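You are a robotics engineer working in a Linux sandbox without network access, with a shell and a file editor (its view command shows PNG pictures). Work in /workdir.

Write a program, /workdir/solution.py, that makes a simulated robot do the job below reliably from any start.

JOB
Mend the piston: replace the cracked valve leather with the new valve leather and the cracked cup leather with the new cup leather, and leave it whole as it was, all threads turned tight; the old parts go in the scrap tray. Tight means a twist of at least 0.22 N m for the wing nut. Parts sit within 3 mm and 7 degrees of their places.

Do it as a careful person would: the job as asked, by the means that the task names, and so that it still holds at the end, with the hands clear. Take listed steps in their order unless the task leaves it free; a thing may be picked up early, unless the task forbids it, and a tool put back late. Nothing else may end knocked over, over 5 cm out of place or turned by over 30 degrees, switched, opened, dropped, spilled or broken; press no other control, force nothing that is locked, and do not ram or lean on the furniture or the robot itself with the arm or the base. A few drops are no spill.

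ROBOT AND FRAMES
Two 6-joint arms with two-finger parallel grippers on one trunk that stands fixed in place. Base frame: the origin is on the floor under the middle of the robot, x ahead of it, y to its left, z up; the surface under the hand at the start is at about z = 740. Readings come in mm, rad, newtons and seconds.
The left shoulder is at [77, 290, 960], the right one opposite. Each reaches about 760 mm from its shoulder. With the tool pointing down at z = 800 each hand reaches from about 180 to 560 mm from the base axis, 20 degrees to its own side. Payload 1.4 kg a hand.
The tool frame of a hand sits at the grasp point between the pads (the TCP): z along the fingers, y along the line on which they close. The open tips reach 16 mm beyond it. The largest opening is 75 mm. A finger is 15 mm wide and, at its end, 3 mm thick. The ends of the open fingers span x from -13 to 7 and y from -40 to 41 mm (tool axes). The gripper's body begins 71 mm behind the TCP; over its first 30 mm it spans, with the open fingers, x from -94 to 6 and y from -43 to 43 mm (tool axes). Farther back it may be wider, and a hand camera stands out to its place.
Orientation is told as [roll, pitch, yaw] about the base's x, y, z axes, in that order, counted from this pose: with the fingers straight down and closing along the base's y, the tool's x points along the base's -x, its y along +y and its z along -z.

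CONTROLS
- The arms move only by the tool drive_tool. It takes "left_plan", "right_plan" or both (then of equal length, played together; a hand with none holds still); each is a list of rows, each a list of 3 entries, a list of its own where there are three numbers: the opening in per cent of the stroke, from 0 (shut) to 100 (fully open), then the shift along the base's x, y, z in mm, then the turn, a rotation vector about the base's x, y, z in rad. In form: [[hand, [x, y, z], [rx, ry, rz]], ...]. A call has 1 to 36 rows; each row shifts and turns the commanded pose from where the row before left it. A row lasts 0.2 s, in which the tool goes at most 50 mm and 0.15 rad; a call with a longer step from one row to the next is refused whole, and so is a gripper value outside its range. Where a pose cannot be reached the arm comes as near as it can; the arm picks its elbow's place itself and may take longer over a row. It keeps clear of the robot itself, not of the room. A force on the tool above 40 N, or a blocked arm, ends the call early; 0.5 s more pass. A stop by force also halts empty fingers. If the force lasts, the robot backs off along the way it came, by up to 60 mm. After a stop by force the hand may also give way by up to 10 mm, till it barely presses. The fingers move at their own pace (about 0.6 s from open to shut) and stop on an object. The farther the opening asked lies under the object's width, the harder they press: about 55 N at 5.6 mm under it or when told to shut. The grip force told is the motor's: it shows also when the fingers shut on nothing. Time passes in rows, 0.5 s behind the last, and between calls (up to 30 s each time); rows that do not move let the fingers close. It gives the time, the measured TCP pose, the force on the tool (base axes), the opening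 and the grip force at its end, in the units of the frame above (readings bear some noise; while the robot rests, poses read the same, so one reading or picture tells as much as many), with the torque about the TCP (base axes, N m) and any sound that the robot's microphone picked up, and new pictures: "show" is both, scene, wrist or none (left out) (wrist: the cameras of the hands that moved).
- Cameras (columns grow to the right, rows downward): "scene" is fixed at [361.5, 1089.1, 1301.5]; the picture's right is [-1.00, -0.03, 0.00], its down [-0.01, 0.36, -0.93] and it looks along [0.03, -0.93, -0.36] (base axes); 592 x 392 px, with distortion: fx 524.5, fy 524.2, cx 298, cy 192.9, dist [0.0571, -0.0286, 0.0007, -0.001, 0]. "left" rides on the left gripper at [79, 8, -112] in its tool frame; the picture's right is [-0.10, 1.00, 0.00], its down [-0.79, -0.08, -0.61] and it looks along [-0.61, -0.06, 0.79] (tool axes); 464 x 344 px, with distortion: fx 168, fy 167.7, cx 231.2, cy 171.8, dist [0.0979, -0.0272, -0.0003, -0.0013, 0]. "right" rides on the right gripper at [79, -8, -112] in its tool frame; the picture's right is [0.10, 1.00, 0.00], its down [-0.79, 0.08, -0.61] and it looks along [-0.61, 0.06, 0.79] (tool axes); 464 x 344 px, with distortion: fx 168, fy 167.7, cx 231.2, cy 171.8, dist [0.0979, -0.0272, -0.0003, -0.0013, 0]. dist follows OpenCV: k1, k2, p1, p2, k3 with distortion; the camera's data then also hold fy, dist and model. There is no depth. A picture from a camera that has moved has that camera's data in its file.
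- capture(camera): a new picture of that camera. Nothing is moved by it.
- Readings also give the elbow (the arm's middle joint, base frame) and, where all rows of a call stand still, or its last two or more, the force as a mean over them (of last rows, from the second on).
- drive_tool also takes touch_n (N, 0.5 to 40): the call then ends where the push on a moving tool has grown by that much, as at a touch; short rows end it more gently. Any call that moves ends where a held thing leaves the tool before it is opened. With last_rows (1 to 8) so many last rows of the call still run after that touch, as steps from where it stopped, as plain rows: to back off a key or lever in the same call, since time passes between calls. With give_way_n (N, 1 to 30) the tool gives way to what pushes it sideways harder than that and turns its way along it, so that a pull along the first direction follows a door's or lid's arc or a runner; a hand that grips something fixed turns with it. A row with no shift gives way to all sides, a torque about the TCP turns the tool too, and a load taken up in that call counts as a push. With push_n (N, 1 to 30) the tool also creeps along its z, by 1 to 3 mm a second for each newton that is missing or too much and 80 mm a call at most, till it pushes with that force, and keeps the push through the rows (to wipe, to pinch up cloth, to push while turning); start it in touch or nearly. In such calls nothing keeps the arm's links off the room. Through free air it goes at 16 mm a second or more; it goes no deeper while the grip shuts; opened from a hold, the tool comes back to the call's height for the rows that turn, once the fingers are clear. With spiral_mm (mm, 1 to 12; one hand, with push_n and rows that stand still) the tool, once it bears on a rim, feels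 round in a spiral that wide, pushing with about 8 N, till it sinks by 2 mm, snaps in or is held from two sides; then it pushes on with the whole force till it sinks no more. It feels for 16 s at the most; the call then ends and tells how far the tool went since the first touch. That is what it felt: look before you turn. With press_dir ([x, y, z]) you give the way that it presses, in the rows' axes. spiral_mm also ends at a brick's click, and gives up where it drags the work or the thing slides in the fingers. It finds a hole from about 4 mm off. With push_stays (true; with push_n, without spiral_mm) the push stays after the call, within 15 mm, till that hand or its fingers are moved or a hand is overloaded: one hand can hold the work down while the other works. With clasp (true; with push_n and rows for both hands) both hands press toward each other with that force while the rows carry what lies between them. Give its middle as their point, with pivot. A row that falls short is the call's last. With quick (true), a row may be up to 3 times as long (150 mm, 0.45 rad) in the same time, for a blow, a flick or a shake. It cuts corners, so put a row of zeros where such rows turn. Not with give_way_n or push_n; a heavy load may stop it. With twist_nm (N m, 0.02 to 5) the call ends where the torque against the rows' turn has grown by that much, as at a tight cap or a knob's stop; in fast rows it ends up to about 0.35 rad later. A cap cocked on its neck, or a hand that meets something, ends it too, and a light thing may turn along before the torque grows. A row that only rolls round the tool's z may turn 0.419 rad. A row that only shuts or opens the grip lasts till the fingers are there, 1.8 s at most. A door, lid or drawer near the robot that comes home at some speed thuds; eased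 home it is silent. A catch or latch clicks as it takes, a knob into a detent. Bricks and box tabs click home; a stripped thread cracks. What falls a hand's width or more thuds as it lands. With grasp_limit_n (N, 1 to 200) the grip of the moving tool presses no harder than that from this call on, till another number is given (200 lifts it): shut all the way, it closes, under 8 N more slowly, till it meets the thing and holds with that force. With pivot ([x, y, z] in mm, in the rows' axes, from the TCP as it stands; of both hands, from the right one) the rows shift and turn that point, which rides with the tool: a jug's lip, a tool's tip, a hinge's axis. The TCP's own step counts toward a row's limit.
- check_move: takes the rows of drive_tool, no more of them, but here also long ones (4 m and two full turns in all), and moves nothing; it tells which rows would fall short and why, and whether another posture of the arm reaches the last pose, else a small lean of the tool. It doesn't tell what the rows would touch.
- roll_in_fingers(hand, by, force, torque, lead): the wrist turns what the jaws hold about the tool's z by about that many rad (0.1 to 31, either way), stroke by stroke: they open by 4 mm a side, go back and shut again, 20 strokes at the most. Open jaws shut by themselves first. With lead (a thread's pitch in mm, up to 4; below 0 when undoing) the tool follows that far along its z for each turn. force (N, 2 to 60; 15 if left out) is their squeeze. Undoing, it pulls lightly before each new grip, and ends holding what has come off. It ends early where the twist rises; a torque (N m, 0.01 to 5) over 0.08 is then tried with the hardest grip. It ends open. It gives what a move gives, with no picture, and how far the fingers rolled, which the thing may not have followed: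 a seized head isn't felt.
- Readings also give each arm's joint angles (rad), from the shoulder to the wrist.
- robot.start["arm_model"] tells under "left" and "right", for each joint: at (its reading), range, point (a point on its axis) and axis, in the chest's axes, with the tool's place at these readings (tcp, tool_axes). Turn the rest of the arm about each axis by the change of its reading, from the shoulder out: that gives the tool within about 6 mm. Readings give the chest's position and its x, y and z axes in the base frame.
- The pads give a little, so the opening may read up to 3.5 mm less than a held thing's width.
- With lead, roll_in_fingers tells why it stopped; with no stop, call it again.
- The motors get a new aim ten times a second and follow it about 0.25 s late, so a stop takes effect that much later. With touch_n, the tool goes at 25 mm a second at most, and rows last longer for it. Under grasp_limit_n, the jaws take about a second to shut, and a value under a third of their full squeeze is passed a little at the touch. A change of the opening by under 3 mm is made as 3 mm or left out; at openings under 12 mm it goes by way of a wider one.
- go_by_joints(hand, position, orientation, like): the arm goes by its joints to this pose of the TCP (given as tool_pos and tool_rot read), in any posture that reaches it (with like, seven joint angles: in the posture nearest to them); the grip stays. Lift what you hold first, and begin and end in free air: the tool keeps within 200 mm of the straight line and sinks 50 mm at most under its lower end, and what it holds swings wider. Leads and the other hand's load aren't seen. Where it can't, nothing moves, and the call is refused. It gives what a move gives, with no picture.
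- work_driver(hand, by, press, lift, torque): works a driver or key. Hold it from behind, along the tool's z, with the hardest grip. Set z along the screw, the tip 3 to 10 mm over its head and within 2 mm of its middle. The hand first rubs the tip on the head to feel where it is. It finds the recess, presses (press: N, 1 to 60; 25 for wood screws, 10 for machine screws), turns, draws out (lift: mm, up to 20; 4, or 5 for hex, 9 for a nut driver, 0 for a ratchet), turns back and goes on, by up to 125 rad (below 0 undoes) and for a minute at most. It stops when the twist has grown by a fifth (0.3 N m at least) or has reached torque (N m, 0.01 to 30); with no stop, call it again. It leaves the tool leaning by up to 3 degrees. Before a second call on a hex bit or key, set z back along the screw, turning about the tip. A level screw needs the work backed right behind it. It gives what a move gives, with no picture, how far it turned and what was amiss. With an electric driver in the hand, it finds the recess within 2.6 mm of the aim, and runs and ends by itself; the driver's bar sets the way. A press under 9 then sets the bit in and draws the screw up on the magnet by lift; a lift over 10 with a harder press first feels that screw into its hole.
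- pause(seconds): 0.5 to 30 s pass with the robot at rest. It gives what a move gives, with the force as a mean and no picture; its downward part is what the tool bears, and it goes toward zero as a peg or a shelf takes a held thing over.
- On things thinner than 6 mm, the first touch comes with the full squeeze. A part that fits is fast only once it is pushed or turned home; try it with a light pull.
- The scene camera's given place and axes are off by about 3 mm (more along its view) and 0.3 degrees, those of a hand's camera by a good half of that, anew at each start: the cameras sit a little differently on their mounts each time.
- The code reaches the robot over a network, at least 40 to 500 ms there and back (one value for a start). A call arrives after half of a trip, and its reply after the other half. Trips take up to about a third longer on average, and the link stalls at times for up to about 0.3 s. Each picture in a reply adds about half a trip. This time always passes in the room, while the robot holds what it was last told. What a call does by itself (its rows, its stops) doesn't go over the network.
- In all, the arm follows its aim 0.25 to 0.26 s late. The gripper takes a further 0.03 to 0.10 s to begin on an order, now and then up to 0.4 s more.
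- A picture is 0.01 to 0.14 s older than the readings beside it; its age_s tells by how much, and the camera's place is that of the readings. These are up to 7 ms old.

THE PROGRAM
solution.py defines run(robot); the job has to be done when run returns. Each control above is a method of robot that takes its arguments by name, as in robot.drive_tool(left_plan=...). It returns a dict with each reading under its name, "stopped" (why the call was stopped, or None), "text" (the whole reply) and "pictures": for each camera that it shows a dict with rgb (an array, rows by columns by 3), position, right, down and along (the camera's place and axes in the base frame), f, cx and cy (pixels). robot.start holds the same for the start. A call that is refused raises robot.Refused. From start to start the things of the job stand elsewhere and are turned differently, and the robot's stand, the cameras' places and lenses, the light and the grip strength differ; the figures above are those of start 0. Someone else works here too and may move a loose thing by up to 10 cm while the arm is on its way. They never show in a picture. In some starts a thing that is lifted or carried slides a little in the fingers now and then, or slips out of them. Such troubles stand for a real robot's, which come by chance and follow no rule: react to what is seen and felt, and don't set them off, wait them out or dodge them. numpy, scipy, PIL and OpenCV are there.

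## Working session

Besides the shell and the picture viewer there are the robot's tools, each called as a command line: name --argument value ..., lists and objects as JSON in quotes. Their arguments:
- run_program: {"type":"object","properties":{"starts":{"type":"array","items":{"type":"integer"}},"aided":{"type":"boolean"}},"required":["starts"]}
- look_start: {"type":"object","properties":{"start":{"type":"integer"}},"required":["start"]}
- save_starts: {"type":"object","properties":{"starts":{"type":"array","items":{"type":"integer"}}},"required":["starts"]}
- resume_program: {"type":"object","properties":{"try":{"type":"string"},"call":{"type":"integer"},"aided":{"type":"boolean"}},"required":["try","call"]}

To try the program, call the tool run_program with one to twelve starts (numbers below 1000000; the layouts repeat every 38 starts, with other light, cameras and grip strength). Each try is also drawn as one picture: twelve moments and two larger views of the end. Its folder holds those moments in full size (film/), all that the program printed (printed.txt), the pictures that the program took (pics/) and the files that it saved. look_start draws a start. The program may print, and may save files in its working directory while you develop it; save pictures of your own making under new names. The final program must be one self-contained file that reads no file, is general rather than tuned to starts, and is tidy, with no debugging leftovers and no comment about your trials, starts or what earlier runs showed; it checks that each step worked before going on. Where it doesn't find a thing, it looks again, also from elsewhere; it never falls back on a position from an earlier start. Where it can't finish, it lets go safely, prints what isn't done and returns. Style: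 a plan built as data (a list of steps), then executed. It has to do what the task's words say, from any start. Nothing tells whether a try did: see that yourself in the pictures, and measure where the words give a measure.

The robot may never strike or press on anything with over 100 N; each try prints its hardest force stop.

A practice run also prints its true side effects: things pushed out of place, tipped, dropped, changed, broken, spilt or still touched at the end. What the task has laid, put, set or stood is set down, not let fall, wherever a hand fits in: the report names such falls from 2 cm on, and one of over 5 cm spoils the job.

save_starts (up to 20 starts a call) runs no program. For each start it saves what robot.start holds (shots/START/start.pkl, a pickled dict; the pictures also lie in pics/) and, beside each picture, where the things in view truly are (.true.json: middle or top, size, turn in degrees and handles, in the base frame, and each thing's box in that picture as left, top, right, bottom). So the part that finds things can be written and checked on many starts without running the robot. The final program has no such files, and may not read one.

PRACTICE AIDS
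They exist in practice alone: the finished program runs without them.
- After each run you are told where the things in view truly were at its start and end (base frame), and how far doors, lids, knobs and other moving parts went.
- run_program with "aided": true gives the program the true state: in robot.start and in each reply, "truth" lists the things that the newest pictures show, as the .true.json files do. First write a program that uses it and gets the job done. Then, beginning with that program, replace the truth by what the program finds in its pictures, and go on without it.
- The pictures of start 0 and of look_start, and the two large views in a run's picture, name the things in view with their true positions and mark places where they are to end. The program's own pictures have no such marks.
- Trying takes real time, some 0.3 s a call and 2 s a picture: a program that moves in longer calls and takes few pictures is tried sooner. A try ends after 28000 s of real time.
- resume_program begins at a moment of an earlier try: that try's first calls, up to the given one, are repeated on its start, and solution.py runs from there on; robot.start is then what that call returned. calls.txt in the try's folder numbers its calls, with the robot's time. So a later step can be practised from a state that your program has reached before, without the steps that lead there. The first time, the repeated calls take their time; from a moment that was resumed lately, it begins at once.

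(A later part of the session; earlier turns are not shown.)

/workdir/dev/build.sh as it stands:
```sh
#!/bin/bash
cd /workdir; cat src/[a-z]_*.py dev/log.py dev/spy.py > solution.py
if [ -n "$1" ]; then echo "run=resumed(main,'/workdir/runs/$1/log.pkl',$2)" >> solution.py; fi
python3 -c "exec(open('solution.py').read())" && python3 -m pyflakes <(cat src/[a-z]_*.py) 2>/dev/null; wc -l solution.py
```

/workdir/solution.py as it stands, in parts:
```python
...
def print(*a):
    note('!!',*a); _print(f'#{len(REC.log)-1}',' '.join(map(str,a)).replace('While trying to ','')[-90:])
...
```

```bash
cd /workdir; cat src/d_scene.py
```

```text
# ---------------------------------------------------------------- where the hands and things are

class Scene:
    """The things' poses, with a Kalman filter over both arms' errors and the places of stand, tray and board.

    An arm's error is made of joint offsets, a turn and a shift of the tool, a shift of the arm's foot, and a
    passing twist (play and sag) that fades as the arm moves on.
    """
    ARM_DOUBT = np.r_[[.008] * 6, [.06] * 3, [1.5] * 3, [2., 2., 5.], [1.2] * 3, [.005] * 3]
    ARM = {"left": np.arange(21), "right": np.arange(21, 42)}
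    UNKNOWN_PLACE = np.array([60., 60., .3])
    SNUG, LOOSE = [4., 4., .2, .003, .003, .15], [4., 4., 4., .2, .2, .2]
    THREADED, SLID = [.1, .1, .5, .005, .005, .15], [.03, .03, 4., .001, .001, .15]

    def __init__(self, parts):
        self.parts = parts
        self.on_rod = {}
        self.in_hand = None
        self.stand, self.tray, self.board = self.landmarks = Stand(), Tray(), Board()
        self.slot = {mark: 42 + 3 * k + np.arange(3) for k, mark in enumerate(self.landmarks)}
        self.state = np.zeros(51)
        self.cov = np.diag(np.r_[self.ARM_DOUBT, self.ARM_DOUBT, np.tile(self.UNKNOWN_PLACE, 3)] ** 2)

    @staticmethod
    def error_model(arm, angles):
        tool, jacobian = arm.kinematics.forward(angles)
        zero = np.zeros((3, 3))
        return np.c_[jacobian, np.r_[zero, tool.R], np.r_[tool.R, zero], np.eye(6)[:, :3], np.eye(6)]

    def error(self, arm, angles):
        """The twist from the tool's read pose to its true one."""
        return self.error_model(arm, angles) @ self.state[self.ARM[arm.side]]

    def fade(self, arm, travel):
        """Forgets the passing part of an arm's error after its joints have moved by so much."""
        passing, kept = self.ARM[arm.side][-6:], .95 * np.exp(-travel / .5)
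        self.state[passing] *= kept
        self.cov[passing] *= kept
        self.cov[:, passing] *= kept
        self.cov[passing, passing] += (1 - kept ** 2) * self.ARM_DOUBT[-6:] ** 2

    def put(self, mark, pose):
        """Starts a landmark anew at a rough pose."""
        slot = self.slot[mark]
        self.state[slot] = np.r_[pose.p[:2], pose.yaw]
        self.cov[slot] = self.cov[:, slot] = 0
        self.cov[slot, slot] = self.UNKNOWN_PLACE ** 2
        mark.pose = Pose([*pose.p[:2], TABLE], turn(pose.yaw * UP))

    def mount(self, part, level, yaw=0.):
        """Notes that a part is on the rod."""
        self.on_rod[part] = Pose(level * UP, turn(yaw * UP))
        part.pose, part.sure = self.stand.pose and self.stand.pose @ self.on_rod[part], True

    def others(self, *things):
        return [thing for thing in (*self.landmarks, *self.parts) if thing.pose and thing not in things]

    def terrain(self, without=None):
        return Terrain(self.others(without, self.in_hand))

    def outline(self, thing):
        """A function of a thing's pose and an eye's place that gives its edges, less those that others hide."""
        others = [] if thing is self.in_hand else self.others(thing)
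        screens = Terrain(others).screens

        def visible(pose, eye):
            edges = thing.outline(pose.inverse()(eye))
            if self.tray in others and self.tray.sure:
                edges = edges[~self.tray.hides(pose(edges.point), eye)]
            return edges[~behind_drums(pose(edges.point), eye, screens)]

        return visible

    def locate(self, arm, view):
        """Learns from the landmarks in a picture just taken; sets view.eye and notes which of them are there."""
        own, model = self.ARM[arm.side], self.error_model(arm, arm.angles)
        marks = [mark for mark in self.landmarks if mark.pose]

        def adopt(state):
            view.eye = arm.reading.nudged(model @ state[own]) @ arm.mount
            for mark in self.landmarks:
                x, y, yaw = state[self.slot[mark]]
                mark.pose = mark.pose and Pose([x, y, TABLE], turn(yaw * UP))
            for part, place in self.on_rod.items():
                part.pose = self.stand.pose and self.stand.pose @ place
            if self.in_hand:
                self.in_hand.pose = view.eye @ arm.mount.inverse() @ arm.hold

        def placed():
            samples = {mark: view.place(self.outline(mark)(mark.pose, view.eye.p), mark.pose) for mark in marks}
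            return {mark: edges for mark, edges in samples.items() if len(edges) >= 12}

        for mark in (self.tray, self.board):
            self.cov[self.slot[mark], self.slot[mark]] += np.square([.3, .3, .002])
        prior = np.linalg.inv(self.cov)
        while True:
            state, information = self.state.copy(), prior
            adopt(state)
            seen = placed()
            if not seen:
                return
            doubt = np.sqrt(np.diag(model @ self.cov[np.ix_(own, own)] @ model.T)[3:].max())
            swing = view.best_swing(Edges.join(list(seen.values())), round(min(5 + 400 * doubt, 28)))
            view.eye = view.eye.nudged(np.r_[0, 0, 0, swing])
            for reach in (6, 4, 3, 2) if doubt > .02 else (4, 2.5, 2):
                seen = {mark: view.match(edges, reach) for mark, edges in placed().items()}
                for tolerance in (1., .4, .2):
                    adopt(state)
                    tool = (view.eye @ arm.mount.inverse()).p
                    information, pull = prior.copy(), prior @ (state - self.state)
                    for mark, edges in seen.items():
                        distance, slope = view.misfit(edges, mark.pose)
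                        jacobian = np.zeros((len(edges), len(state)))
                        jacobian[:, self.slot[mark]] = slope[:, [0, 1, 5]]
                        slope[:, 3:] += np.cross(mark.pose.p - tool, slope[:, :3])
                        jacobian[:, own] = -slope @ model
                        stray = ((edges.pixel - edges.found) * edges.normal).sum(1) if tolerance == 1 else distance
                        weights = (4 if mark is self.stand else 1) / (1 + (stray / (tolerance * reach)) ** 2)
                        weighted = jacobian.T * weights * edges.clarity
                        information += weighted @ jacobian
                        pull += weighted @ distance
                    state = state - np.linalg.solve(information, pull)
                adopt(state)
            agreements = {mark: view.agreement(edges, mark.pose) for mark, edges in seen.items()}
            view.agreements.update(agreements)
            worst = min(seen, key=agreements.get, default=None)
            if worst is None or agreements[worst] >= SEEN:
                self.state, self.cov = state, np.linalg.inv(information)
                for mark, edges in seen.items():
                    mark.sure |= agreements[mark] > SURE and len(edges) > 35
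                return
            marks.remove(worst)
            worst.sure &= len(seen[worst]) < 50

    def discover(self, mark, view):
        """Searches the whole picture for a landmark; tells whether it was found."""
        fit = best(fit_outline([view], self.outline(mark), guess, [20, 20, 20, .06, .06, .2], (9, 6, 4, 3, 2))
                   for yaws in np.radians(np.arange(-87, 90, 6)).reshape(5, -1)
                   for guess in view.candidates(mark.plan_view, yaws, mark.blur, 2))
        if fit.agreement > SURE:
            self.put(mark, fit.pose)
        return fit.agreement > SURE

    def review(self, view):
        """Checks the loose parts that the picture should show, and notes the exact places of the near ones."""
        for part in self.parts:
            if part.sure and part not in (*self.on_rod, self.in_hand) and unit(view.eye.p - part.pose.p)[2] > .25:
                fit = fit_outline([view], self.outline(part), part.pose, self.SNUG)
                if fit.count >= 40 and norm(view.eye.p - part.pose.p) < 230:
                    view.agreements[part] = fit.agreement
                    part.sure = fit.agreement > SEEN
                    part.pose = fit.pose if part.sure else part.pose

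    def fit_on_rod(self, part, views, level, attitudes):
        return best(fit_outline(views, self.outline(part), self.stand.pose @ Pose(level * UP, axes), self.THREADED)
                    for axes in attitudes)

    def askew_fit(self, part, views):
        """The best fit of a part that hangs askew on the rod's end."""
        outline = self.outline(part)
        rough = [fit_outline(views, outline, self.stand.pose @ perch, self.LOOSE, (7, 4)) for perch in part.perched()]
        fits = [fit_outline(views, outline, fit.pose, self.LOOSE) for fit in best(rough, 4)]
        return best(fit for fit in fits if fit.pose.tilt > .25)

    def shows_on_rod(self, part, views, least=0.):
        """Notes and tells whether a part sits on the rod as its next layer."""
        views = [view for view in views if norm(view.eye.p - self.stand.pose(part.level * UP)) < 280]
        if len(self.on_rod) == part.layer:
            fit = best(self.fit_on_rod(part, views, level, part.UPRIGHT)
                       for level in np.arange(part.level, part.loose_level + 1, 4.5))
            seen = self.stand.pose.inverse() @ fit.pose
            if (fit.agreement > max(least, SURE) and part.level - 2.2 < seen.p[2] < part.loose_level + 2.2
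                    and fit.agreement > self.askew_fit(part, views).agreement):
                self.mount(part, seen.p[2], seen.yaw)
        return part in self.on_rod

    def settled_fit(self, part, views, pose, reaches):
        """The best fit of a part that rests level near this pose."""
        return best(fit_outline(views, self.outline(part), resting, self.SNUG, reaches)
                    for resting in part.settled(pose, self.terrain(part)))

    def verify(self, part, view):
        """Checks that a part rests where it was let go."""
        if norm((part.middle - self.stand.pose.p)[:2]) < 10:
            self.shows_on_rod(part, [view])
            return
        fit = self.settled_fit(part, [view], part.pose, (6, 4, 2.5, 2))
        if fit.agreement > SURE + .1:
            part.pose, part.sure = fit.pose, True

    def seek(self, part, views):
        """Searches pictures taken from several sides for a part, lying in any way or sitting on the rod."""
        outline, terrain = self.outline(part), self.terrain(part)
        taken = [other.middle for other in self.others(part, *self.landmarks) if other.sure]

        def guesses(view, middle, attitudes):
            ray = middle - view.eye.p
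            for axes in attitudes:
                rise = part.resting(np.zeros(3), axes)(part.height / 2 * UP)
                for floor in TABLE + np.array([0., 4., 10., 30.]):
                    place = middle + ray * (floor + rise[2] - middle[2]) / ray[2] - rise
                    leaning = 12 * (.1 < abs(axes[2, 2]) < .99)
                    if terrain.height(place, 0) - 2 - leaning < floor < terrain.height(place, 6) + 2:
                        yield fit_outline([view], outline, part.resting(place, axes), self.SNUG, (6, 3))

        def judged(fit):
            """Allows for each picture's own place being a little off."""
            singly = [fit_outline([view], outline, fit.pose, self.SNUG, (3, 2)) for view in fit.shown]
            return Fit(fit.pose, dict(item for single in singly for item in single.shown.items()))

        def settled(fit):
            loose = judged(fit_outline(views, outline, fit.pose, self.LOOSE, (7, 5, 3, 2)))
            level = judged(self.settled_fit(part, views, loose.pose, (3, 2)))
            return level if level.pose and level.agreement > loose.agreement - .07 else loose

        def winner(fits):
            return best(fit for fit in fits if all(norm(fit.pose(part.height / 2 * UP) - at) > 26 for at in taken))

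        sightings = [(view, pose.p + part.height / 2 * UP) for view in views for contrast in (0, 1)
                     for pose in view.candidates(part.plan_view, [0.], 5., 4 - 2 * contrast, contrast)]
        fits = [settled(fit) for sighting in sightings for fit in best(guesses(*sighting, part.UPRIGHT), 2)]
        if winner(fits).agreement < .6 or winner(fits).pose.tilt > .1:
            fits += [settled(fit) for sighting in sightings for fit in best(guesses(*sighting, part.TUMBLED), 3)]
            fits += [fit for fit in [self.askew_fit(part, views)] if fit.pose]
        fit = winner(fits)
        if fit.pose and part.SIDED:
            fit = best([fit, settled(Fit(fit.pose @ Pose(part.height * UP, UPSIDE_DOWN), {}))])
        witnesses = [view for view, (agreement, count) in fit.shown.items() if agreement > SEEN and count >= 30]
        if not self.shows_on_rod(part, views, fit.agreement - .2) and fit.agreement > SURE and witnesses:
            part.pose = fit.pose
            part.sure = (len(witnesses) > 1 and min(norm(view.eye.p - fit.pose.p) for view in witnesses) < 280
                         and fit.evidence > (18 if fit.pose.tilt < .1 else 42)
                         and fit.pose(part.corners)[:, 2].min() > TABLE - 6)
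        return fit
```

```bash
cd /workdir; cp -r src src_v4; cat src/[a-z]_*.py > solution.py; python3 -m pyflakes solution.py; awk 'length>120' solution.py | wc -l; grep -n -i -E 'truth|open\(|pickle|imwrite' solution.py; python3 -c "import solution; print('ok')"; wc -l solution.py; rm -rf __pycache__
```

```text
0
ok
1665 solution.py
python3.13: No module named pyflakes
```

run_program --starts '[41,49,51,54,55,56,59,61,64,67,71,72]'

```text
start 41: the program ran to its end; ended at 867 s after 384 calls; force stops 0; side effects: none; picture: runs/030_start41/film.png
truly, at the start (base frame, mm): new valve leather middle [383.0, 196.0, 772.0], turned -69.0 degrees; valve seat middle [435.0, -20.0, 783.0], turned -90.0 degrees; new cup leather middle [514.0, 72.0, 747.0], turned -45.0 degrees; wing nut middle [435.0, -20.0, 808.0], turned -90.0 degrees; cracked valve leather middle [435.0, -20.0, 772.0], turned -90.0 degrees; cracked cup leather middle [435.0, -20.0, 789.0], turned -90.0 degrees; scrap tray top [455.0, -205.0, 744.0], turned -90.0 degrees; peg board middle [423.0, 211.0, 759.0], turned -69.0 degrees; scrap tray middle [455.0, -205.0, 754.0], turned -90.0 degrees
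truly, at the end (base frame, mm): new valve leather middle [436.0, -21.0, 772.0], turned -175.0 degrees; valve seat middle [435.0, -20.0, 783.0], turned -130.0 degrees; new cup leather middle [436.0, -20.0, 789.0], turned -21.0 degrees; wing nut middle [435.0, -20.0, 808.0], turned -100.0 degrees; cracked valve leather middle [442.0, -237.0, 746.0], turned -115.0 degrees; cracked cup leather middle [470.0, -174.0, 751.0], turned -85.0 degrees; scrap tray top [455.0, -205.0, 744.0], turned -90.0 degrees; peg board middle [423.0, 211.0, 759.0], turned -69.0 degrees; scrap tray middle [455.0, -205.0, 754.0], turned -90.0 degrees
The piston is mended.

start 49: the program ran to its end; ended at 867 s after 379 calls; force stops 0; side effects: none; picture: runs/030_start49/film.png
truly, at the start (base frame, mm): new valve leather middle [502.0, 174.0, 772.0], turned -96.0 degrees; new cup leather middle [386.0, 114.0, 747.0], turned -61.0 degrees; wing nut middle [485.0, -70.0, 808.0], turned -90.0 degrees; cracked cup leather middle [485.0, -70.0, 789.0], turned -90.0 degrees; scrap tray top [505.0, -255.0, 744.0], turned -90.0 degrees; scrap tray middle [505.0, -255.0, 754.0], turned -90.0 degrees; peg board middle [544.0, 170.0, 759.0], turned -96.0 degrees
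truly, at the end (base frame, mm): new valve leather middle [485.0, -71.0, 772.0], turned -115.0 degrees; valve seat middle [485.0, -71.0, 783.0], turned -109.0 degrees; new cup leather middle [485.0, -71.0, 789.0], turned -45.0 degrees; wing nut middle [485.0, -70.0, 808.0], turned -94.0 degrees; cracked valve leather middle [493.0, -286.0, 746.0], turned -75.0 degrees; cracked cup leather middle [521.0, -226.0, 751.0], turned -93.0 degrees; scrap tray top [505.0, -255.0, 744.0], turned -90.0 degrees; scrap tray middle [505.0, -255.0, 754.0], turned -90.0 degrees; peg board middle [544.0, 170.0, 759.0], turned -96.0 degrees
The piston is mended.

start 51: the program ran to its end; ended at 926 s after 414 calls; force stops 0; side effects: none; picture: runs/030_start51/film.png
truly, at the start (base frame, mm): new valve leather middle [475.0, 189.0, 772.0], turned -86.0 degrees; valve seat middle [435.0, -20.0, 783.0], turned -90.0 degrees; new cup leather middle [348.0, 206.0, 747.0], turned 106.0 degrees; wing nut middle [435.0, -20.0, 808.0], turned -90.0 degrees; cracked valve leather middle [435.0, -20.0, 772.0], turned -90.0 degrees; cracked cup leather middle [435.0, -20.0, 789.0], turned -90.0 degrees; scrap tray top [455.0, -205.0, 744.0], turned -90.0 degrees; scrap tray middle [455.0, -205.0, 754.0], turned -90.0 degrees; peg board middle [517.0, 192.0, 759.0], turned -86.0 degrees
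truly, at the end (base frame, mm): new valve leather middle [436.0, -20.0, 772.0], turned -55.0 degrees; new cup leather middle [435.0, -21.0, 789.0], turned 98.0 degrees; wing nut middle [435.0, -20.0, 808.0], turned -105.0 degrees; cracked valve leather middle [444.0, -174.0, 746.0], turned -131.0 degrees; cracked cup leather middle [471.0, -235.0, 751.0], turned -153.0 degrees; scrap tray top [455.0, -205.0, 744.0], turned -90.0 degrees; scrap tray middle [455.0, -205.0, 754.0], turned -90.0 degrees; peg board middle [517.0, 192.0, 759.0], turned -86.0 degrees
The piston is mended.

start 54: the program ran to its end; ended at 836 s after 367 calls; force stops 0; side effects: none; picture: runs/030_start54/film.png
truly, at the start (base frame, mm): new valve leather middle [356.0, 160.0, 772.0], turned -71.0 degrees; valve seat middle [435.0, -70.0, 783.0], turned -90.0 degrees; new cup leather middle [343.0, -50.0, 747.0], turned -18.0 degrees; wing nut middle [435.0, -70.0, 808.0], turned -90.0 degrees; cracked valve leather middle [435.0, -70.0, 772.0], turned -90.0 degrees; cracked cup leather middle [435.0, -70.0, 789.0], turned -90.0 degrees; scrap tray top [455.0, -255.0, 744.0], turned -90.0 degrees; peg board middle [396.0, 174.0, 759.0], turned -71.0 degrees; scrap tray middle [455.0, -255.0, 754.0], turned -90.0 degrees; pump piston leaflet middle [681.0, -83.0, 873.0], turned -97.0 degrees
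truly, at the end (base frame, mm): new valve leather middle [435.0, -70.0, 772.0], turned -48.0 degrees; valve seat middle [436.0, -70.0, 783.0], turned -80.0 degrees; new cup leather middle [435.0, -71.0, 789.0], turned -104.0 degrees; wing nut middle [435.0, -70.0, 808.0], turned -96.0 degrees; cracked valve leather middle [468.0, -224.0, 746.0], turned -96.0 degrees; cracked cup leather middle [442.0, -287.0, 751.0], turned -121.0 degrees; scrap tray top [455.0, -255.0, 744.0], turned -90.0 degrees; scrap tray middle [455.0, -255.0, 754.0], turned -90.0 degrees; peg board middle [396.0, 174.0, 759.0], turned -71.0 degrees
The piston is mended.

start 55: the program ran to its end; ended at 889 s after 409 calls; force stops 0; side effects: none; picture: runs/030_start55/film.png
truly, at the start (base frame, mm): new valve leather middle [471.0, 265.0, 772.0], turned -79.0 degrees; new cup leather middle [603.0, 122.0, 747.0], turned 74.0 degrees; wing nut middle [435.0, 80.0, 808.0], turned -90.0 degrees; cracked valve leather middle [435.0, 80.0, 772.0], turned -90.0 degrees; cracked cup leather middle [435.0, 80.0, 789.0], turned -90.0 degrees; scrap tray top [455.0, -105.0, 744.0], turned -90.0 degrees; scrap tray middle [455.0, -105.0, 754.0], turned -90.0 degrees; peg board middle [513.0, 273.0, 759.0], turned -79.0 degrees
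truly, at the end (base frame, mm): new cup leather middle [435.0, 81.0, 789.0], turned 48.0 degrees; wing nut middle [435.0, 80.0, 808.0], turned -108.0 degrees; cracked valve leather middle [441.0, -77.0, 746.0], turned -93.0 degrees; cracked cup leather middle [469.0, -137.0, 751.0], turned -171.0 degrees; scrap tray top [455.0, -105.0, 744.0], turned -90.0 degrees; peg board middle [513.0, 273.0, 759.0], turned -79.0 degrees; scrap tray middle [455.0, -105.0, 754.0], turned -90.0 degrees
The piston is mended.

start 56: the program ran to its end; ended at 873 s after 384 calls; force stops 0; side effects: none; picture: runs/030_start56/film.png
truly, at the start (base frame, mm): new valve leather middle [538.0, 172.0, 772.0], turned -83.0 degrees; valve seat middle [435.0, -20.0, 783.0], turned -90.0 degrees; new cup leather middle [345.0, 187.0, 747.0], turned 14.0 degrees; wing nut middle [435.0, -20.0, 808.0], turned -90.0 degrees; cracked valve leather middle [435.0, -20.0, 772.0], turned -90.0 degrees; cracked cup leather middle [435.0, -20.0, 789.0], turned -90.0 degrees; scrap tray top [455.0, -205.0, 744.0], turned -90.0 degrees; scrap tray middle [455.0, -205.0, 754.0], turned -90.0 degrees; peg board middle [580.0, 177.0, 759.0], turned -83.0 degrees
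truly, at the end (base frame, mm): new valve leather middle [435.0, -20.0, 772.0], turned -122.0 degrees; valve seat middle [435.0, -20.0, 783.0], turned -131.0 degrees; new cup leather middle [435.0, -20.0, 789.0], turned 27.0 degrees; wing nut middle [435.0, -20.0, 808.0], turned -96.0 degrees; cracked valve leather middle [444.0, -237.0, 746.0], turned -88.0 degrees; cracked cup leather middle [469.0, -176.0, 751.0], turned -84.0 degrees; scrap tray top [455.0, -205.0, 744.0], turned -90.0 degrees; scrap tray middle [455.0, -205.0, 754.0], turned -90.0 degrees; peg board middle [580.0, 177.0, 759.0], turned -83.0 degrees
While trying to take off the wing nut: the wing nut slipped out of the fingers.
While trying to put the wing nut back: the wing nut slipped out of the fingers.
The piston is mended.

start 59: the program ran to its end; ended at 858 s after 375 calls; force stops 0; side effects: none; picture: runs/030_start59/film.png
truly, at the start (base frame, mm): new valve leather middle [515.0, 106.0, 772.0], turned -92.0 degrees; valve seat middle [435.0, -70.0, 783.0], turned -90.0 degrees; new cup leather middle [340.0, 101.0, 747.0], turned -180.0 degrees; wing nut middle [435.0, -70.0, 808.0], turned -90.0 degrees; cracked valve leather middle [435.0, -70.0, 772.0], turned -90.0 degrees; cracked cup leather middle [435.0, -70.0, 789.0], turned -90.0 degrees; scrap tray top [455.0, -255.0, 744.0], turned -90.0 degrees; peg board middle [557.0, 104.0, 759.0], turned -92.0 degrees; scrap tray middle [455.0, -255.0, 754.0], turned -90.0 degrees
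truly, at the end (base frame, mm): new valve leather middle [436.0, -70.0, 772.0], turned -101.0 degrees; valve seat middle [435.0, -71.0, 783.0], turned -125.0 degrees; new cup leather middle [435.0, -71.0, 789.0], turned -141.0 degrees; wing nut middle [435.0, -70.0, 808.0], turned -96.0 degrees; cracked valve leather middle [441.0, -288.0, 746.0], turned -103.0 degrees; cracked cup leather middle [473.0, -226.0, 751.0], turned -87.0 degrees; scrap tray top [455.0, -255.0, 744.0], turned -90.0 degrees; scrap tray middle [455.0, -255.0, 754.0], turned -90.0 degrees
The piston is mended.

start 61: the program ran to its end; ended at 833 s after 368 calls; force stops 0; side effects: none; picture: runs/030_start61/film.png
truly, at the start (base frame, mm): new valve leather middle [422.0, 228.0, 772.0], turned -117.0 degrees; valve seat middle [435.0, -20.0, 783.0], turned -90.0 degrees; new cup leather middle [301.0, 157.0, 747.0], turned 179.0 degrees; wing nut middle [435.0, -20.0, 808.0], turned -90.0 degrees; cracked valve leather middle [435.0, -20.0, 772.0], turned -90.0 degrees; cracked cup leather middle [435.0, -20.0, 789.0], turned -90.0 degrees; scrap tray top [455.0, -205.0, 744.0], turned -90.0 degrees; scrap tray middle [455.0, -205.0, 754.0], turned -90.0 degrees; peg board middle [460.0, 209.0, 759.0], turned -117.0 degrees
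truly, at the end (base frame, mm): new valve leather middle [435.0, -20.0, 772.0], turned -119.0 degrees; valve seat middle [435.0, -20.0, 783.0], turned -120.0 degrees; new cup leather middle [436.0, -20.0, 789.0], turned 145.0 degrees; wing nut middle [435.0, -20.0, 808.0], turned -98.0 degrees; cracked valve leather middle [471.0, -175.0, 746.0], turned -102.0 degrees; cracked cup leather middle [445.0, -236.0, 751.0], turned -110.0 degrees; scrap tray top [455.0, -205.0, 744.0], turned -90.0 degrees; scrap tray middle [455.0, -205.0, 754.0], turned -90.0 degrees; peg board middle [460.0, 209.0, 759.0], turned -117.0 degrees
The piston is mended.

start 64: the program ran to its end; ended at 1057 s after 452 calls; force stops 0; side effects: none; picture: runs/030_start64/film.png
truly, at the start (base frame, mm): new valve leather middle [299.0, 263.0, 772.0], turned -73.0 degrees; valve seat middle [435.0, 80.0, 783.0], turned -90.0 degrees; new cup leather middle [388.0, 164.0, 757.0], turned -150.0 degrees; wing nut middle [435.0, 80.0, 808.0], turned -90.0 degrees; cracked valve leather middle [435.0, 80.0, 772.0], turned -90.0 degrees; cracked cup leather middle [435.0, 80.0, 789.0], turned -90.0 degrees; scrap tray top [455.0, -105.0, 744.0], turned -90.0 degrees; peg board middle [340.0, 275.0, 759.0], turned -73.0 degrees; scrap tray middle [455.0, -105.0, 754.0], turned -90.0 degrees; pump piston leaflet middle [686.0, 61.0, 873.0], turned -90.0 degrees
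truly, at the end (base frame, mm): new valve leather middle [436.0, 81.0, 772.0], turned -179.0 degrees; valve seat middle [436.0, 79.0, 783.0], turned -115.0 degrees; new cup leather middle [435.0, 79.0, 789.0], turned 140.0 degrees; wing nut middle [435.0, 80.0, 808.0], turned -103.0 degrees; cracked valve leather middle [469.0, -146.0, 746.0], turned -106.0 degrees; cracked cup leather middle [468.0, -78.0, 751.0], turned -108.0 degrees; scrap tray top [455.0, -105.0, 744.0], turned -90.0 degrees; peg board middle [340.0, 275.0, 759.0], turned -73.0 degrees; scrap tray middle [455.0, -105.0, 754.0], turned -90.0 degrees
While trying to put the cracked cup leather in the scrap tray: the right arm was held up (stopped in row 10 (right hand): the held thing left the tool; the commanded pose is now the measured one).
While trying to put the cracked cup leather in the scrap tray: the cracked cup leather slipped out of the fingers.
While trying to put the valve seat back: the valve seat is no longer where it was.
The piston is mended.

start 67: the program ran to its end; ended at 838 s after 372 calls; force stops 0; side effects: none; picture: runs/030_start67/film.png
truly, at the start (base frame, mm): new valve leather middle [487.0, 127.0, 772.0], turned -90.0 degrees; new cup leather middle [353.0, 37.0, 747.0], turned -100.0 degrees; wing nut middle [435.0, -70.0, 808.0], turned -90.0 degrees; cracked valve leather middle [435.0, -70.0, 772.0], turned -90.0 degrees; cracked cup leather middle [435.0, -70.0, 789.0], turned -90.0 degrees; scrap tray top [455.0, -255.0, 744.0], turned -90.0 degrees; scrap tray middle [455.0, -255.0, 754.0], turned -90.0 degrees; peg board middle [529.0, 128.0, 759.0], turned -90.0 degrees
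truly, at the end (base frame, mm): new valve leather middle [436.0, -70.0, 772.0], turned -83.0 degrees; valve seat middle [435.0, -70.0, 783.0], turned -94.0 degrees; new cup leather middle [435.0, -71.0, 789.0], turned -120.0 degrees; wing nut middle [435.0, -70.0, 808.0], turned -94.0 degrees; cracked valve leather middle [442.0, -224.0, 746.0], turned -132.0 degrees; cracked cup leather middle [470.0, -286.0, 751.0], turned -153.0 degrees; scrap tray top [455.0, -255.0, 744.0], turned -90.0 degrees; scrap tray middle [455.0, -255.0, 754.0], turned -90.0 degrees; peg board middle [529.0, 128.0, 759.0], turned -90.0 degrees
The piston is mended.

start 71: the program ran to its end; ended at 863 s after 382 calls; force stops 0; side effects: none; picture: runs/030_start71/film.png
truly, at the start (base frame, mm): new valve leather middle [339.0, 200.0, 772.0], turned -109.0 degrees; new cup leather middle [287.0, 69.0, 754.0], turned 169.0 degrees; wing nut middle [435.0, -20.0, 808.0], turned -90.0 degrees; cracked valve leather middle [435.0, -20.0, 772.0], turned -90.0 degrees; cracked cup leather middle [435.0, -20.0, 789.0], turned -90.0 degrees; scrap tray top [455.0, -205.0, 744.0], turned -90.0 degrees; peg board middle [379.0, 186.0, 759.0], turned -109.0 degrees; scrap tray middle [455.0, -205.0, 754.0], turned -90.0 degrees
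truly, at the end (base frame, mm): new valve leather middle [435.0, -21.0, 772.0], turned -171.0 degrees; valve seat middle [436.0, -21.0, 783.0], turned -126.0 degrees; new cup leather middle [436.0, -20.0, 789.0], turned 129.0 degrees; wing nut middle [435.0, -20.0, 808.0], turned -94.0 degrees; cracked valve leather middle [442.0, -236.0, 746.0], turned -88.0 degrees; cracked cup leather middle [471.0, -175.0, 751.0], turned -86.0 degrees; scrap tray top [455.0, -205.0, 744.0], turned -90.0 degrees; peg board middle [379.0, 186.0, 759.0], turned -108.0 degrees; scrap tray middle [455.0, -205.0, 754.0], turned -90.0 degrees
While trying to turn the wing nut tight: the fingers did not close on the wing nut.
The piston is mended.

start 72: the program ran to its end; ended at 1256 s after 515 calls; force stops 0; side effects: none; picture: runs/030_start72/film.png
truly, at the start (base frame, mm): new valve leather middle [512.0, 171.0, 772.0], turned -101.0 degrees; new cup leather middle [394.0, 68.0, 747.0], turned 159.0 degrees; wing nut middle [485.0, -70.0, 808.0], turned -90.0 degrees; cracked cup leather middle [485.0, -70.0, 789.0], turned -90.0 degrees; scrap tray top [505.0, -255.0, 744.0], turned -90.0 degrees; peg board middle [554.0, 163.0, 759.0], turned -101.0 degrees; scrap tray middle [505.0, -255.0, 754.0], turned -90.0 degrees
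truly, at the end (base frame, mm): new valve leather middle [485.0, -69.0, 772.0], turned -179.0 degrees; valve seat middle [485.0, -71.0, 783.0], turned -120.0 degrees; new cup leather middle [486.0, -70.0, 789.0], turned 173.0 degrees; wing nut middle [485.0, -70.0, 808.0], turned -102.0 degrees; cracked valve leather middle [492.0, -288.0, 746.0], turned -93.0 degrees; cracked cup leather middle [522.0, -224.0, 751.0], turned -87.0 degrees; scrap tray top [505.0, -255.0, 744.0], turned -90.0 degrees; scrap tray middle [505.0, -255.0, 754.0], turned -90.0 degrees; peg board middle [554.0, 163.0, 759.0], turned -101.0 degrees
While trying to take off the wing nut: the wing nut does not show on the rod.
While trying to take off the valve seat: the valve seat slipped out of the fingers.
While trying to turn the wing nut tight: the fingers did not close on the wing nut.
While trying to turn the wing nut tight: the fingers did not close on the wing nut.
While trying to turn the wing nut tight: the fingers did not close on the wing nut.
While trying to turn the wing nut tight: the fingers did not close on the wing nut.
While trying to turn the wing nut tight: the fingers did not close on the wing nut.
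While trying to turn the wing nut tight: the fingers did not close on the wing nut.
While trying to turn the wing nut tight: the fingers did not close on the wing nut.
While trying to turn the wing nut tight: the fingers did not close on the wing nut.
The piston is mended.
```

```bash
cd /workdir; ls runs/030_start72 runs/030_start72/pics | head -30; ls runs/030_start72/pics | wc -l; cat runs/030_start72/printed.txt; sed -n '330,420p' runs/030_start72/calls.txt | cut -c1-230
```

```text
runs/030_start72:
calls.txt
film
film.png
pics
printed.txt
solution.py

runs/030_start72/pics:
000_left.json
000_left.png
000_right.json
000_right.png
000_scene.json
000_scene.png
004_left.json
004_left.png
007_left.json
007_left.png
009_left.json
009_left.png
013_right.json
013_right.png
016_right.json
016_right.png
019_right.json
019_right.png
024_left.json
024_left.png
026_left.json
236
While trying to take off the wing nut: the wing nut does not show on the rod.
While trying to take off the valve seat: the valve seat slipped out of the fingers.
While trying to turn the wing nut tight: the fingers did not close on the wing nut.
While trying to turn the wing nut tight: the fingers did not close on the wing nut.
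While trying to turn the wing nut tight: the fingers did not close on the wing nut.
While trying to turn the wing nut tight: the fingers did not close on the wing nut.
While trying to turn the wing nut tight: the fingers did not close on the wing nut.
While trying to turn the wing nut tight: the fingers did not close on the wing nut.
While trying to turn the wing nut tight: the fingers did not close on the wing nut.
While trying to turn the wing nut tight: the fingers did not close on the wing nut.
The piston is mended.
330 842.6 s drive_tool
331 842.9 s capture
332 846.7 s drive_tool
333 850.3 s drive_tool
334 853.9 s drive_tool
335 855.3 s drive_tool
336 860.5 s drive_tool
337 862.0 s drive_tool
338 865.0 s drive_tool
339 865.3 s capture
340 869.1 s drive_tool
341 870.5 s drive_tool
342 876.5 s drive_tool
343 877.9 s drive_tool
344 880.9 s drive_tool
345 881.2 s capture
346 885.1 s drive_tool
347 886.3 s drive_tool
348 889.3 s drive_tool
349 890.8 s drive_tool
350 893.9 s drive_tool
351 894.2 s capture
352 898.0 s drive_tool
353 899.4 s drive_tool
354 902.5 s drive_tool
355 903.9 s drive_tool
356 906.9 s drive_tool
357 907.2 s capture
358 911.1 s drive_tool
359 912.5 s drive_tool
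360 915.5 s drive_tool
361 916.7 s drive_tool
362 919.7 s drive_tool
363 920.0 s capture
364 923.8 s drive_tool
365 925.2 s drive_tool
366 928.3 s drive_tool
367 929.7 s drive_tool
368 932.7 s drive_tool
369 933.0 s capture
370 936.9 s drive_tool
371 940.5 s drive_tool
372 941.9 s drive_tool
373 943.1 s drive_tool
374 946.8 s drive_tool
375 948.0 s drive_tool
376 953.1 s drive_tool
377 953.4 s capture
378 955.5 s drive_tool
379 956.5 s drive_tool
380 958.7 s drive_tool
381 959.0 s capture
382 962.9 s drive_tool
383 966.5 s drive_tool
384 968.2 s drive_tool
385 969.4 s drive_tool
386 973.0 s drive_tool
387 974.2 s drive_tool
388 979.4 s drive_tool
389 979.8 s capture
390 981.7 s drive_tool
391 982.7 s drive_tool
392 984.9 s drive_tool
393 985.2 s capture
394 989.2 s drive_tool
395 992.9 s drive_tool
396 994.3 s drive_tool
397 997.3 s drive_tool
398 998.7 s drive_tool
399 1001.8 s drive_tool
400 1002.1 s capture
401 1006.0 s drive_tool
402 1007.7 s drive_tool
403 1008.7 s drive_tool
404 1012.3 s drive_tool
405 1014.0 s drive_tool
406 1019.2 s drive_tool
407 1019.5 s capture
408 1021.4 s drive_tool
409 1022.5 s drive_tool
410 1024.8 s drive_tool
411 1025.0 s capture
412 1028.9 s drive_tool
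413 1030.3 s drive_tool
414 1033.3 s drive_tool
415 1034.5 s drive_tool
416 1037.5 s drive_tool
417 1037.8 s capture
418 1041.7 s drive_tool
419 1043.1 s drive_tool
420 1049.0 s drive_tool
```

View /workdir/runs/030_start72/film.png

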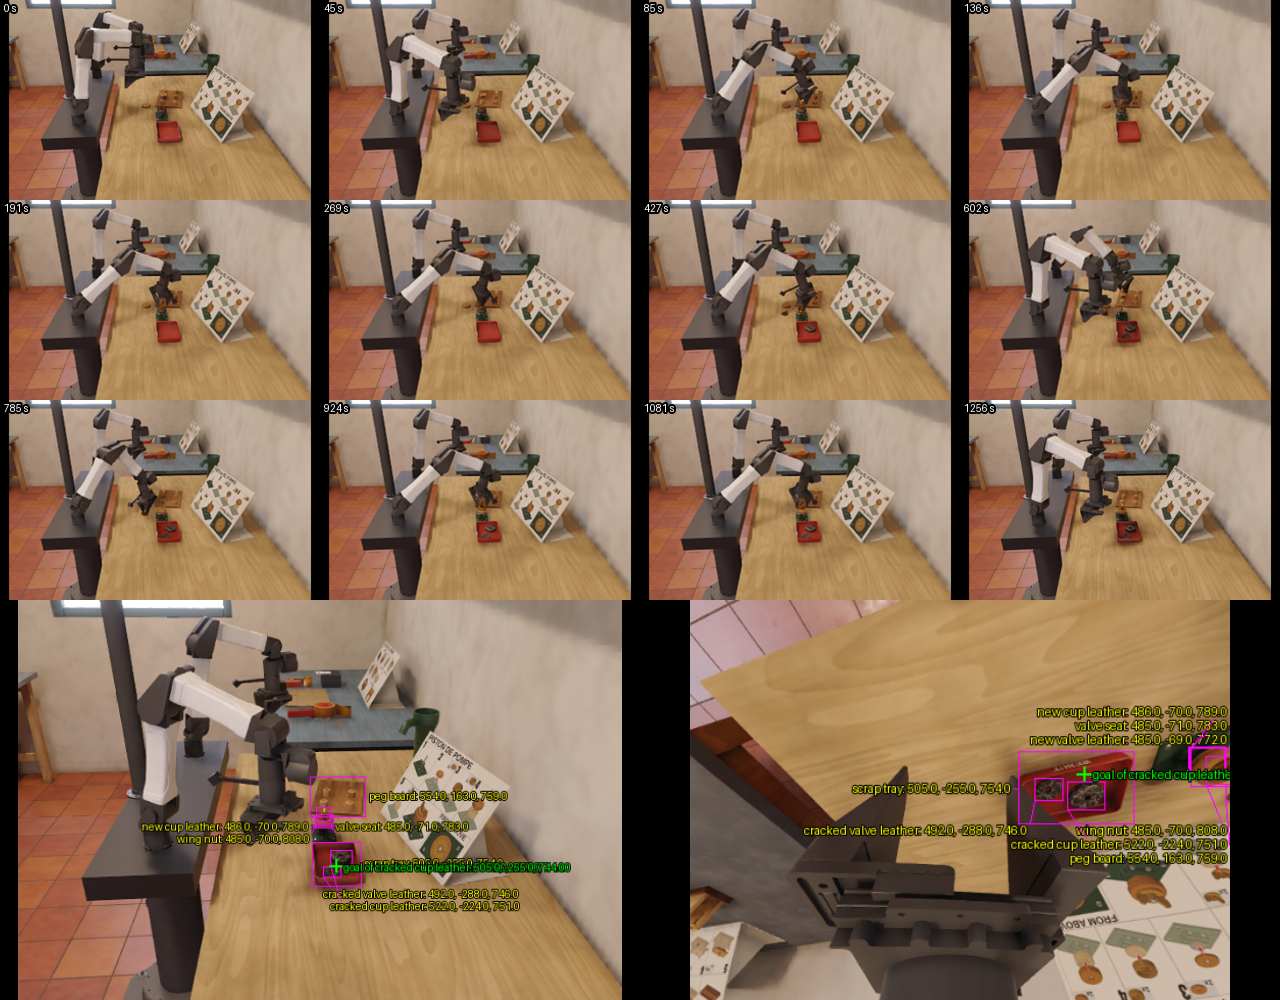

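```bash
cd /workdir; cat dev/spy.py; cat dev/log.py | head -60; cat dev/n.sh; dev/build.sh
```

```text
SHORT={"piston's stand":'st','scrap tray':'tr','peg board':'bd','wing nut':'nut','valve seat':'seat','cracked cup leather':'ocup','cracked valve leather':'oval','new cup leather':'ncup','new valve leather':'nval'}
HOOK=[None]; ORIGIN=[]
def report(arm,view,tag):
    sc=arm.scene; out=[]
    if not ORIGIN and 'wing nut' in REC.truth: ORIGIN.append(np.array(REC.truth['wing nut']['centre'][:2]))
    off=np.r_[sc.stand.pose.p[:2]-ORIGIN[0],0] if ORIGIN and sc.stand.pose else np.zeros(3)
    for k,a in view.agreements.items():
        s=f"{SHORT[k.name]}{'' if k.sure else '?'}{'*' if k is sc.in_hand else ''} {a:.2f}"; t=REC.truth.get(k.name)
        if t and k.pose:
            e=(k.middle if isinstance(k,Part) else k.pose.p)-off-t['centre']
            if isinstance(k,Part):
                s+=f"({e[0]:.0f},{e[1]:.0f},{e[2]:.0f})"+(f"T{np.degrees(k.pose.tilt):.0f}/{t['tilt']}" if t['tilt']>2 or k.pose.tilt>.04 else '')
                if k.sure and norm(e)>10: s+='WRONG'
            elif norm(e[:2])>5: s+=f"({e[0]:.0f},{e[1]:.0f})"+('WRONG' if k.sure and norm(e[:2])>14 else '')
        if k is sc.in_hand: s+=f'z{k.pose.p[2]-740:.1f}'
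        out.append(s)
    note(f'  {tag}{len(REC.log)-1} {arm.side[0]}',' '.join(out))
    P=lambda p:p and (p.p,p.R); n=len(REC.log)-1
    REC.views.append(dict(n=n,tag=tag,side=arm.side,pic=REC.log[-1][2]['pictures'][arm.side],mount=P(arm.mount),width=arm.width,eye=P(view.eye),stand=sc.state[42:45].copy(),marks=[P(m.pose) for m in sc.landmarks],truth=dict(REC.truth),origin=ORIGIN[:1],
            parts={p.name:(P(p.pose),p.sure,p in sc.on_rod) for p in sc.parts},held=sc.in_hand and sc.in_hand.name,hold=P(arm.hold),grasp=P(arm.grasp)))
    if HOOK[0]: HOOK[0](arm,view,tag,len(REC.log)-1)
def spy(cls,name,before=None,after=None):
    f=getattr(cls,name)
    def g(*a,**k):
        if before: before(*a,**k)
        r=f(*a,**k)
        if after: after(r,*a,**k)
        return r
    setattr(cls,name,g)
INGLANCE=[0]
spy(Arm,'look',after=lambda v,a: INGLANCE[0] or report(a,v,'L'))
spy(Mender,'glance',before=lambda m,a: INGLANCE.__setitem__(0,1),after=lambda v,m,a:(INGLANCE.__setitem__(0,0),report(a,v,'G')))
spy(Mender,'take',before=lambda m,t: note(' TAKE',t.part.name,t.arm.side,f'yaw {t.yaw:.2f} pitch {t.pitch:.2f} slack {t.slack} cost {t.cost:.1f}',t.pose.p,tr(t.part.name)))
spy(Mender,'put',before=lambda m,a,p: note(' PUT',p.__name__,a.hold.p,a.hold.R[:,2]))
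spy(Arm,'clasp',after=lambda r,a,p,g,q: note(' CLASP',a.width,a.read('grip_force'),f'dz {a.clasped_higher:.1f}',tr(p.name)))
spy(Arm,'let_go',before=lambda a,o: note(' LETGO lag',round(a.reading.p[2]-a.command.p[2],1),a.scene.in_hand and tr(a.scene.in_hand.name)))
spy(Scene,'fit_on_rod',after=lambda r,s,p,v,l,at: note(f'  {SHORT[p.name]} on rod {r.agreement:.2f} level {l:.1f} seen {r.pose.p[2]-740:.1f} yaw {np.degrees(r.pose.yaw):.0f}',tr(p.name)))
def err(sc,p,pose):
    t=REC.truth.get(p.name)
    if not pose: return ''
    if not t or not ORIGIN: return f"{pose.p} T{np.degrees(pose.tilt):.0f}"
    e=pose(p.height/2*UP)-np.r_[sc.stand.pose.p[:2]-ORIGIN[0],0]-t['centre']
    return f"({e[0]:.0f},{e[1]:.0f},{e[2]:.0f})T{np.degrees(pose.tilt):.0f}/{t['tilt']}"+('WRONG' if p.sure and (norm(e)>9 or (p.SIDED and abs(np.degrees(pose.tilt)-t['tilt'])>12)) else '')
spy(Scene,'seek',after=lambda f,s,p,v: note(f"  seek {SHORT[p.name]} sure {p.sure} {f.agreement:.2f} ev {f.evidence:.0f}",[(round(a,2),c) for a,c in f.shown.values()],'ONROD' if p in s.on_rod else err(s,p,f.pose)))
spy(Scene,'verify',after=lambda f,s,p,v: note(f"  verify {SHORT[p.name]} sure {p.sure}",err(s,p,p.pose)))
_print=print
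def print(*a):
    note('!!',*a); _print(f'#{len(REC.log)-1}',' '.join(map(str,a)).replace('While trying to ','')[-90:])
_carry=carry_out
def carry_out(m,s):
    global M; M=m
    note('STEP',s.aim,'t',m.arms[0].link.readings['t'],'#',len(REC.log)-1); return _carry(m,s)
main=run
run=logged(main)
import pickle, zlib, time, traceback
np.set_printoptions(precision=2,suppress=True,linewidth=170)
NOTES=[]
def note(*a): NOTES.append(' '.join(str(x) for x in a))
class Rec:
    def __init__(s,r): s.r=r; s.start=r.start; s.Refused=r.Refused; s.log=[('start',{},r.start)]; s.truth={}; s.views=[]; s.keep(r.start)
    def keep(s,o):
        for t in o.get('truth') or []:
            if 'centre' in t: s.truth[t['name']]=t
    def __getattr__(s,n):
        def f(**k):
            o=getattr(s.r,n)(**k); s.log.append((n,k,o)); s.keep(o)
            h='left' if 'left_plan' in k or 'left' in (k.get('hand'),k.get('camera')) else 'right'
            if n!='capture' and h+'_tool_pos' in o:
                rows=k.get(h+'_plan'); 
                d='' if not rows else f"{len(rows)}r g{rows[-1][0]*.75:.0f} d{np.sum([r[1] for r in rows],0).round(1)} rz{sum(r[2][2] for r in rows):.2f}"
                ex=[(a,b) for a,b in o.items() if not a.startswith(('left_','right_','chest')) and 'allow' not in a and a not in('t','text','truth','pictures','stopped')]
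                note(f"   #{len(s.log)-1} t{o['t']} {h[0]} {d}",{a:b for a,b in k.items() if 'plan' not in a} or '','->',o[h+'_tool_pos'],'F',o[h+'_ft_force'],'Tz',o[h+'_wrist_torque'][2],'w',o[h+'_grip_width'],o[h+'_grip_force'],o['stopped'] or '',ex or '')
            elif n=='capture': note(f"   #{len(s.log)-1} capture {k['camera']}")
            return o
        return f
def logged(fn):
    def run(robot):
        global REC
        REC=Rec(robot)
        try: fn(REC)
        except Exception: note(traceback.format_exc()); print(traceback.format_exc()[-300:])
        finally:
            if not getattr(robot,'__dict__',{}).get('replay'):
                open('notes.txt','w').write('\n'.join(NOTES)+'\n'); REC.log[0][1]['views']=REC.views; pickle.dump(REC.log,open('log.pkl','wb'))
    return run
def tr(name):
    t=REC.truth.get(name); return t and (t['centre'],t['yaw'],t['tilt'],t['foot_top_z'])
class Replay:
    """gives the logged replies for the first n calls, then the live robot"""
    def __init__(s,live,path,n):
        s.live=live; s.L=pickle.load(open(path,'rb')); s.n=n; s.i=0; s.start=s.L[0][2]
        s.Refused=live.Refused if live else type('Refused',(Exception,),{}); s.replay=live is None
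    def __getattr__(s,name):
        def f(**k):
            s.i+=1
            if s.i<=s.n and s.i<len(s.L):
                assert s.L[s.i][0]==name,('replay diverged',s.i,name,s.L[s.i][0])
                return s.L[s.i][2]
            if s.live is None: raise SystemExit
            return getattr(s.live,name)(**k)
        return f
def resumed(fn,path,n):
    inner=logged(fn)
    return lambda robot: inner(Replay(robot,path,n))
#!/bin/bash
# n.sh run from to
awk -v a=$2 -v b=$3 '{ if (match($0,/^   #[0-9]+/)) n=substr($0,5,RLENGTH-4)+0; if (n>=a && n<=b && $0 !~ /capture/) print }' /workdir/runs/$1/notes.txt | sed "s/\[('stops so far.*//; s/{'grasp_limit_n': \([0-9.]*\)}/lim\1/" | cut -c1-${W:-200}
1769 solution.py
```

run_program --starts '[72,71]' --aided true

```text
start 72: the program ran to its end; ended at 1148 s after 482 calls; force stops 0; side effects: none; picture: runs/031_start72/film.png
truly, at the start (base frame, mm): new valve leather middle [512.0, 171.0, 772.0], turned -101.0 degrees; new cup leather middle [394.0, 68.0, 747.0], turned 159.0 degrees; wing nut middle [485.0, -70.0, 808.0], turned -90.0 degrees; cracked cup leather middle [485.0, -70.0, 789.0], turned -90.0 degrees; scrap tray top [505.0, -255.0, 744.0], turned -90.0 degrees; peg board middle [554.0, 163.0, 759.0], turned -101.0 degrees; scrap tray middle [505.0, -255.0, 754.0], turned -90.0 degrees
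truly, at the end (base frame, mm): new valve leather middle [486.0, -70.0, 772.0], turned 160.0 degrees; valve seat middle [485.0, -70.0, 783.0], turned -99.0 degrees; new cup leather middle [485.0, -70.0, 789.0], turned 166.0 degrees; wing nut middle [485.0, -70.0, 808.0], turned -158.0 degrees; cracked valve leather middle [523.0, -224.0, 746.0], turned -91.0 degrees; cracked cup leather middle [496.0, -287.0, 751.0], turned -115.0 degrees; scrap tray top [505.0, -255.0, 744.0], turned -90.0 degrees; scrap tray middle [505.0, -255.0, 754.0], turned -90.0 degrees; peg board middle [554.0, 163.0, 759.0], turned -101.0 degrees
#36 take off the wing nut: the fingers did not close on the wing nut.
#87 take off the wing nut: the fingers did not close on the wing nut.
#98 take off the wing nut: the fingers did not close on the wing nut.
#111 take off the wing nut: the fingers did not close on the wing nut.
#144 take off the wing nut: the fingers did not close on the wing nut.
#156 take off the wing nut: the fingers did not close on the wing nut.
#482 The piston is mended.

start 71: the program ran to its end; ended at 889 s after 386 calls; force stops 0; side effects: none; picture: runs/031_start71/film.png
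truly, at the start (base frame, mm): new valve leather middle [339.0, 200.0, 772.0], turned -109.0 degrees; new cup leather middle [287.0, 69.0, 754.0], turned 169.0 degrees; wing nut middle [435.0, -20.0, 808.0], turned -90.0 degrees; cracked valve leather middle [435.0, -20.0, 772.0], turned -90.0 degrees; cracked cup leather middle [435.0, -20.0, 789.0], turned -90.0 degrees; scrap tray top [455.0, -205.0, 744.0], turned -90.0 degrees; peg board middle [379.0, 186.0, 759.0], turned -109.0 degrees; scrap tray middle [455.0, -205.0, 754.0], turned -90.0 degrees
truly, at the end (base frame, mm): new valve leather middle [436.0, -20.0, 772.0], turned -147.0 degrees; valve seat middle [435.0, -20.0, 783.0], turned -138.0 degrees; new cup leather middle [435.0, -20.0, 789.0], turned -171.0 degrees; wing nut middle [435.0, -20.0, 808.0], turned -95.0 degrees; cracked valve leather middle [442.0, -238.0, 746.0], turned -104.0 degrees; cracked cup leather middle [473.0, -176.0, 751.0], turned -86.0 degrees; scrap tray top [455.0, -205.0, 744.0], turned -90.0 degrees; peg board middle [379.0, 186.0, 759.0], turned -109.0 degrees; scrap tray middle [455.0, -205.0, 754.0], turned -90.0 degrees
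#299 turn the wing nut tight: the fingers did not close on the wing nut.
#386 The piston is mended.
```

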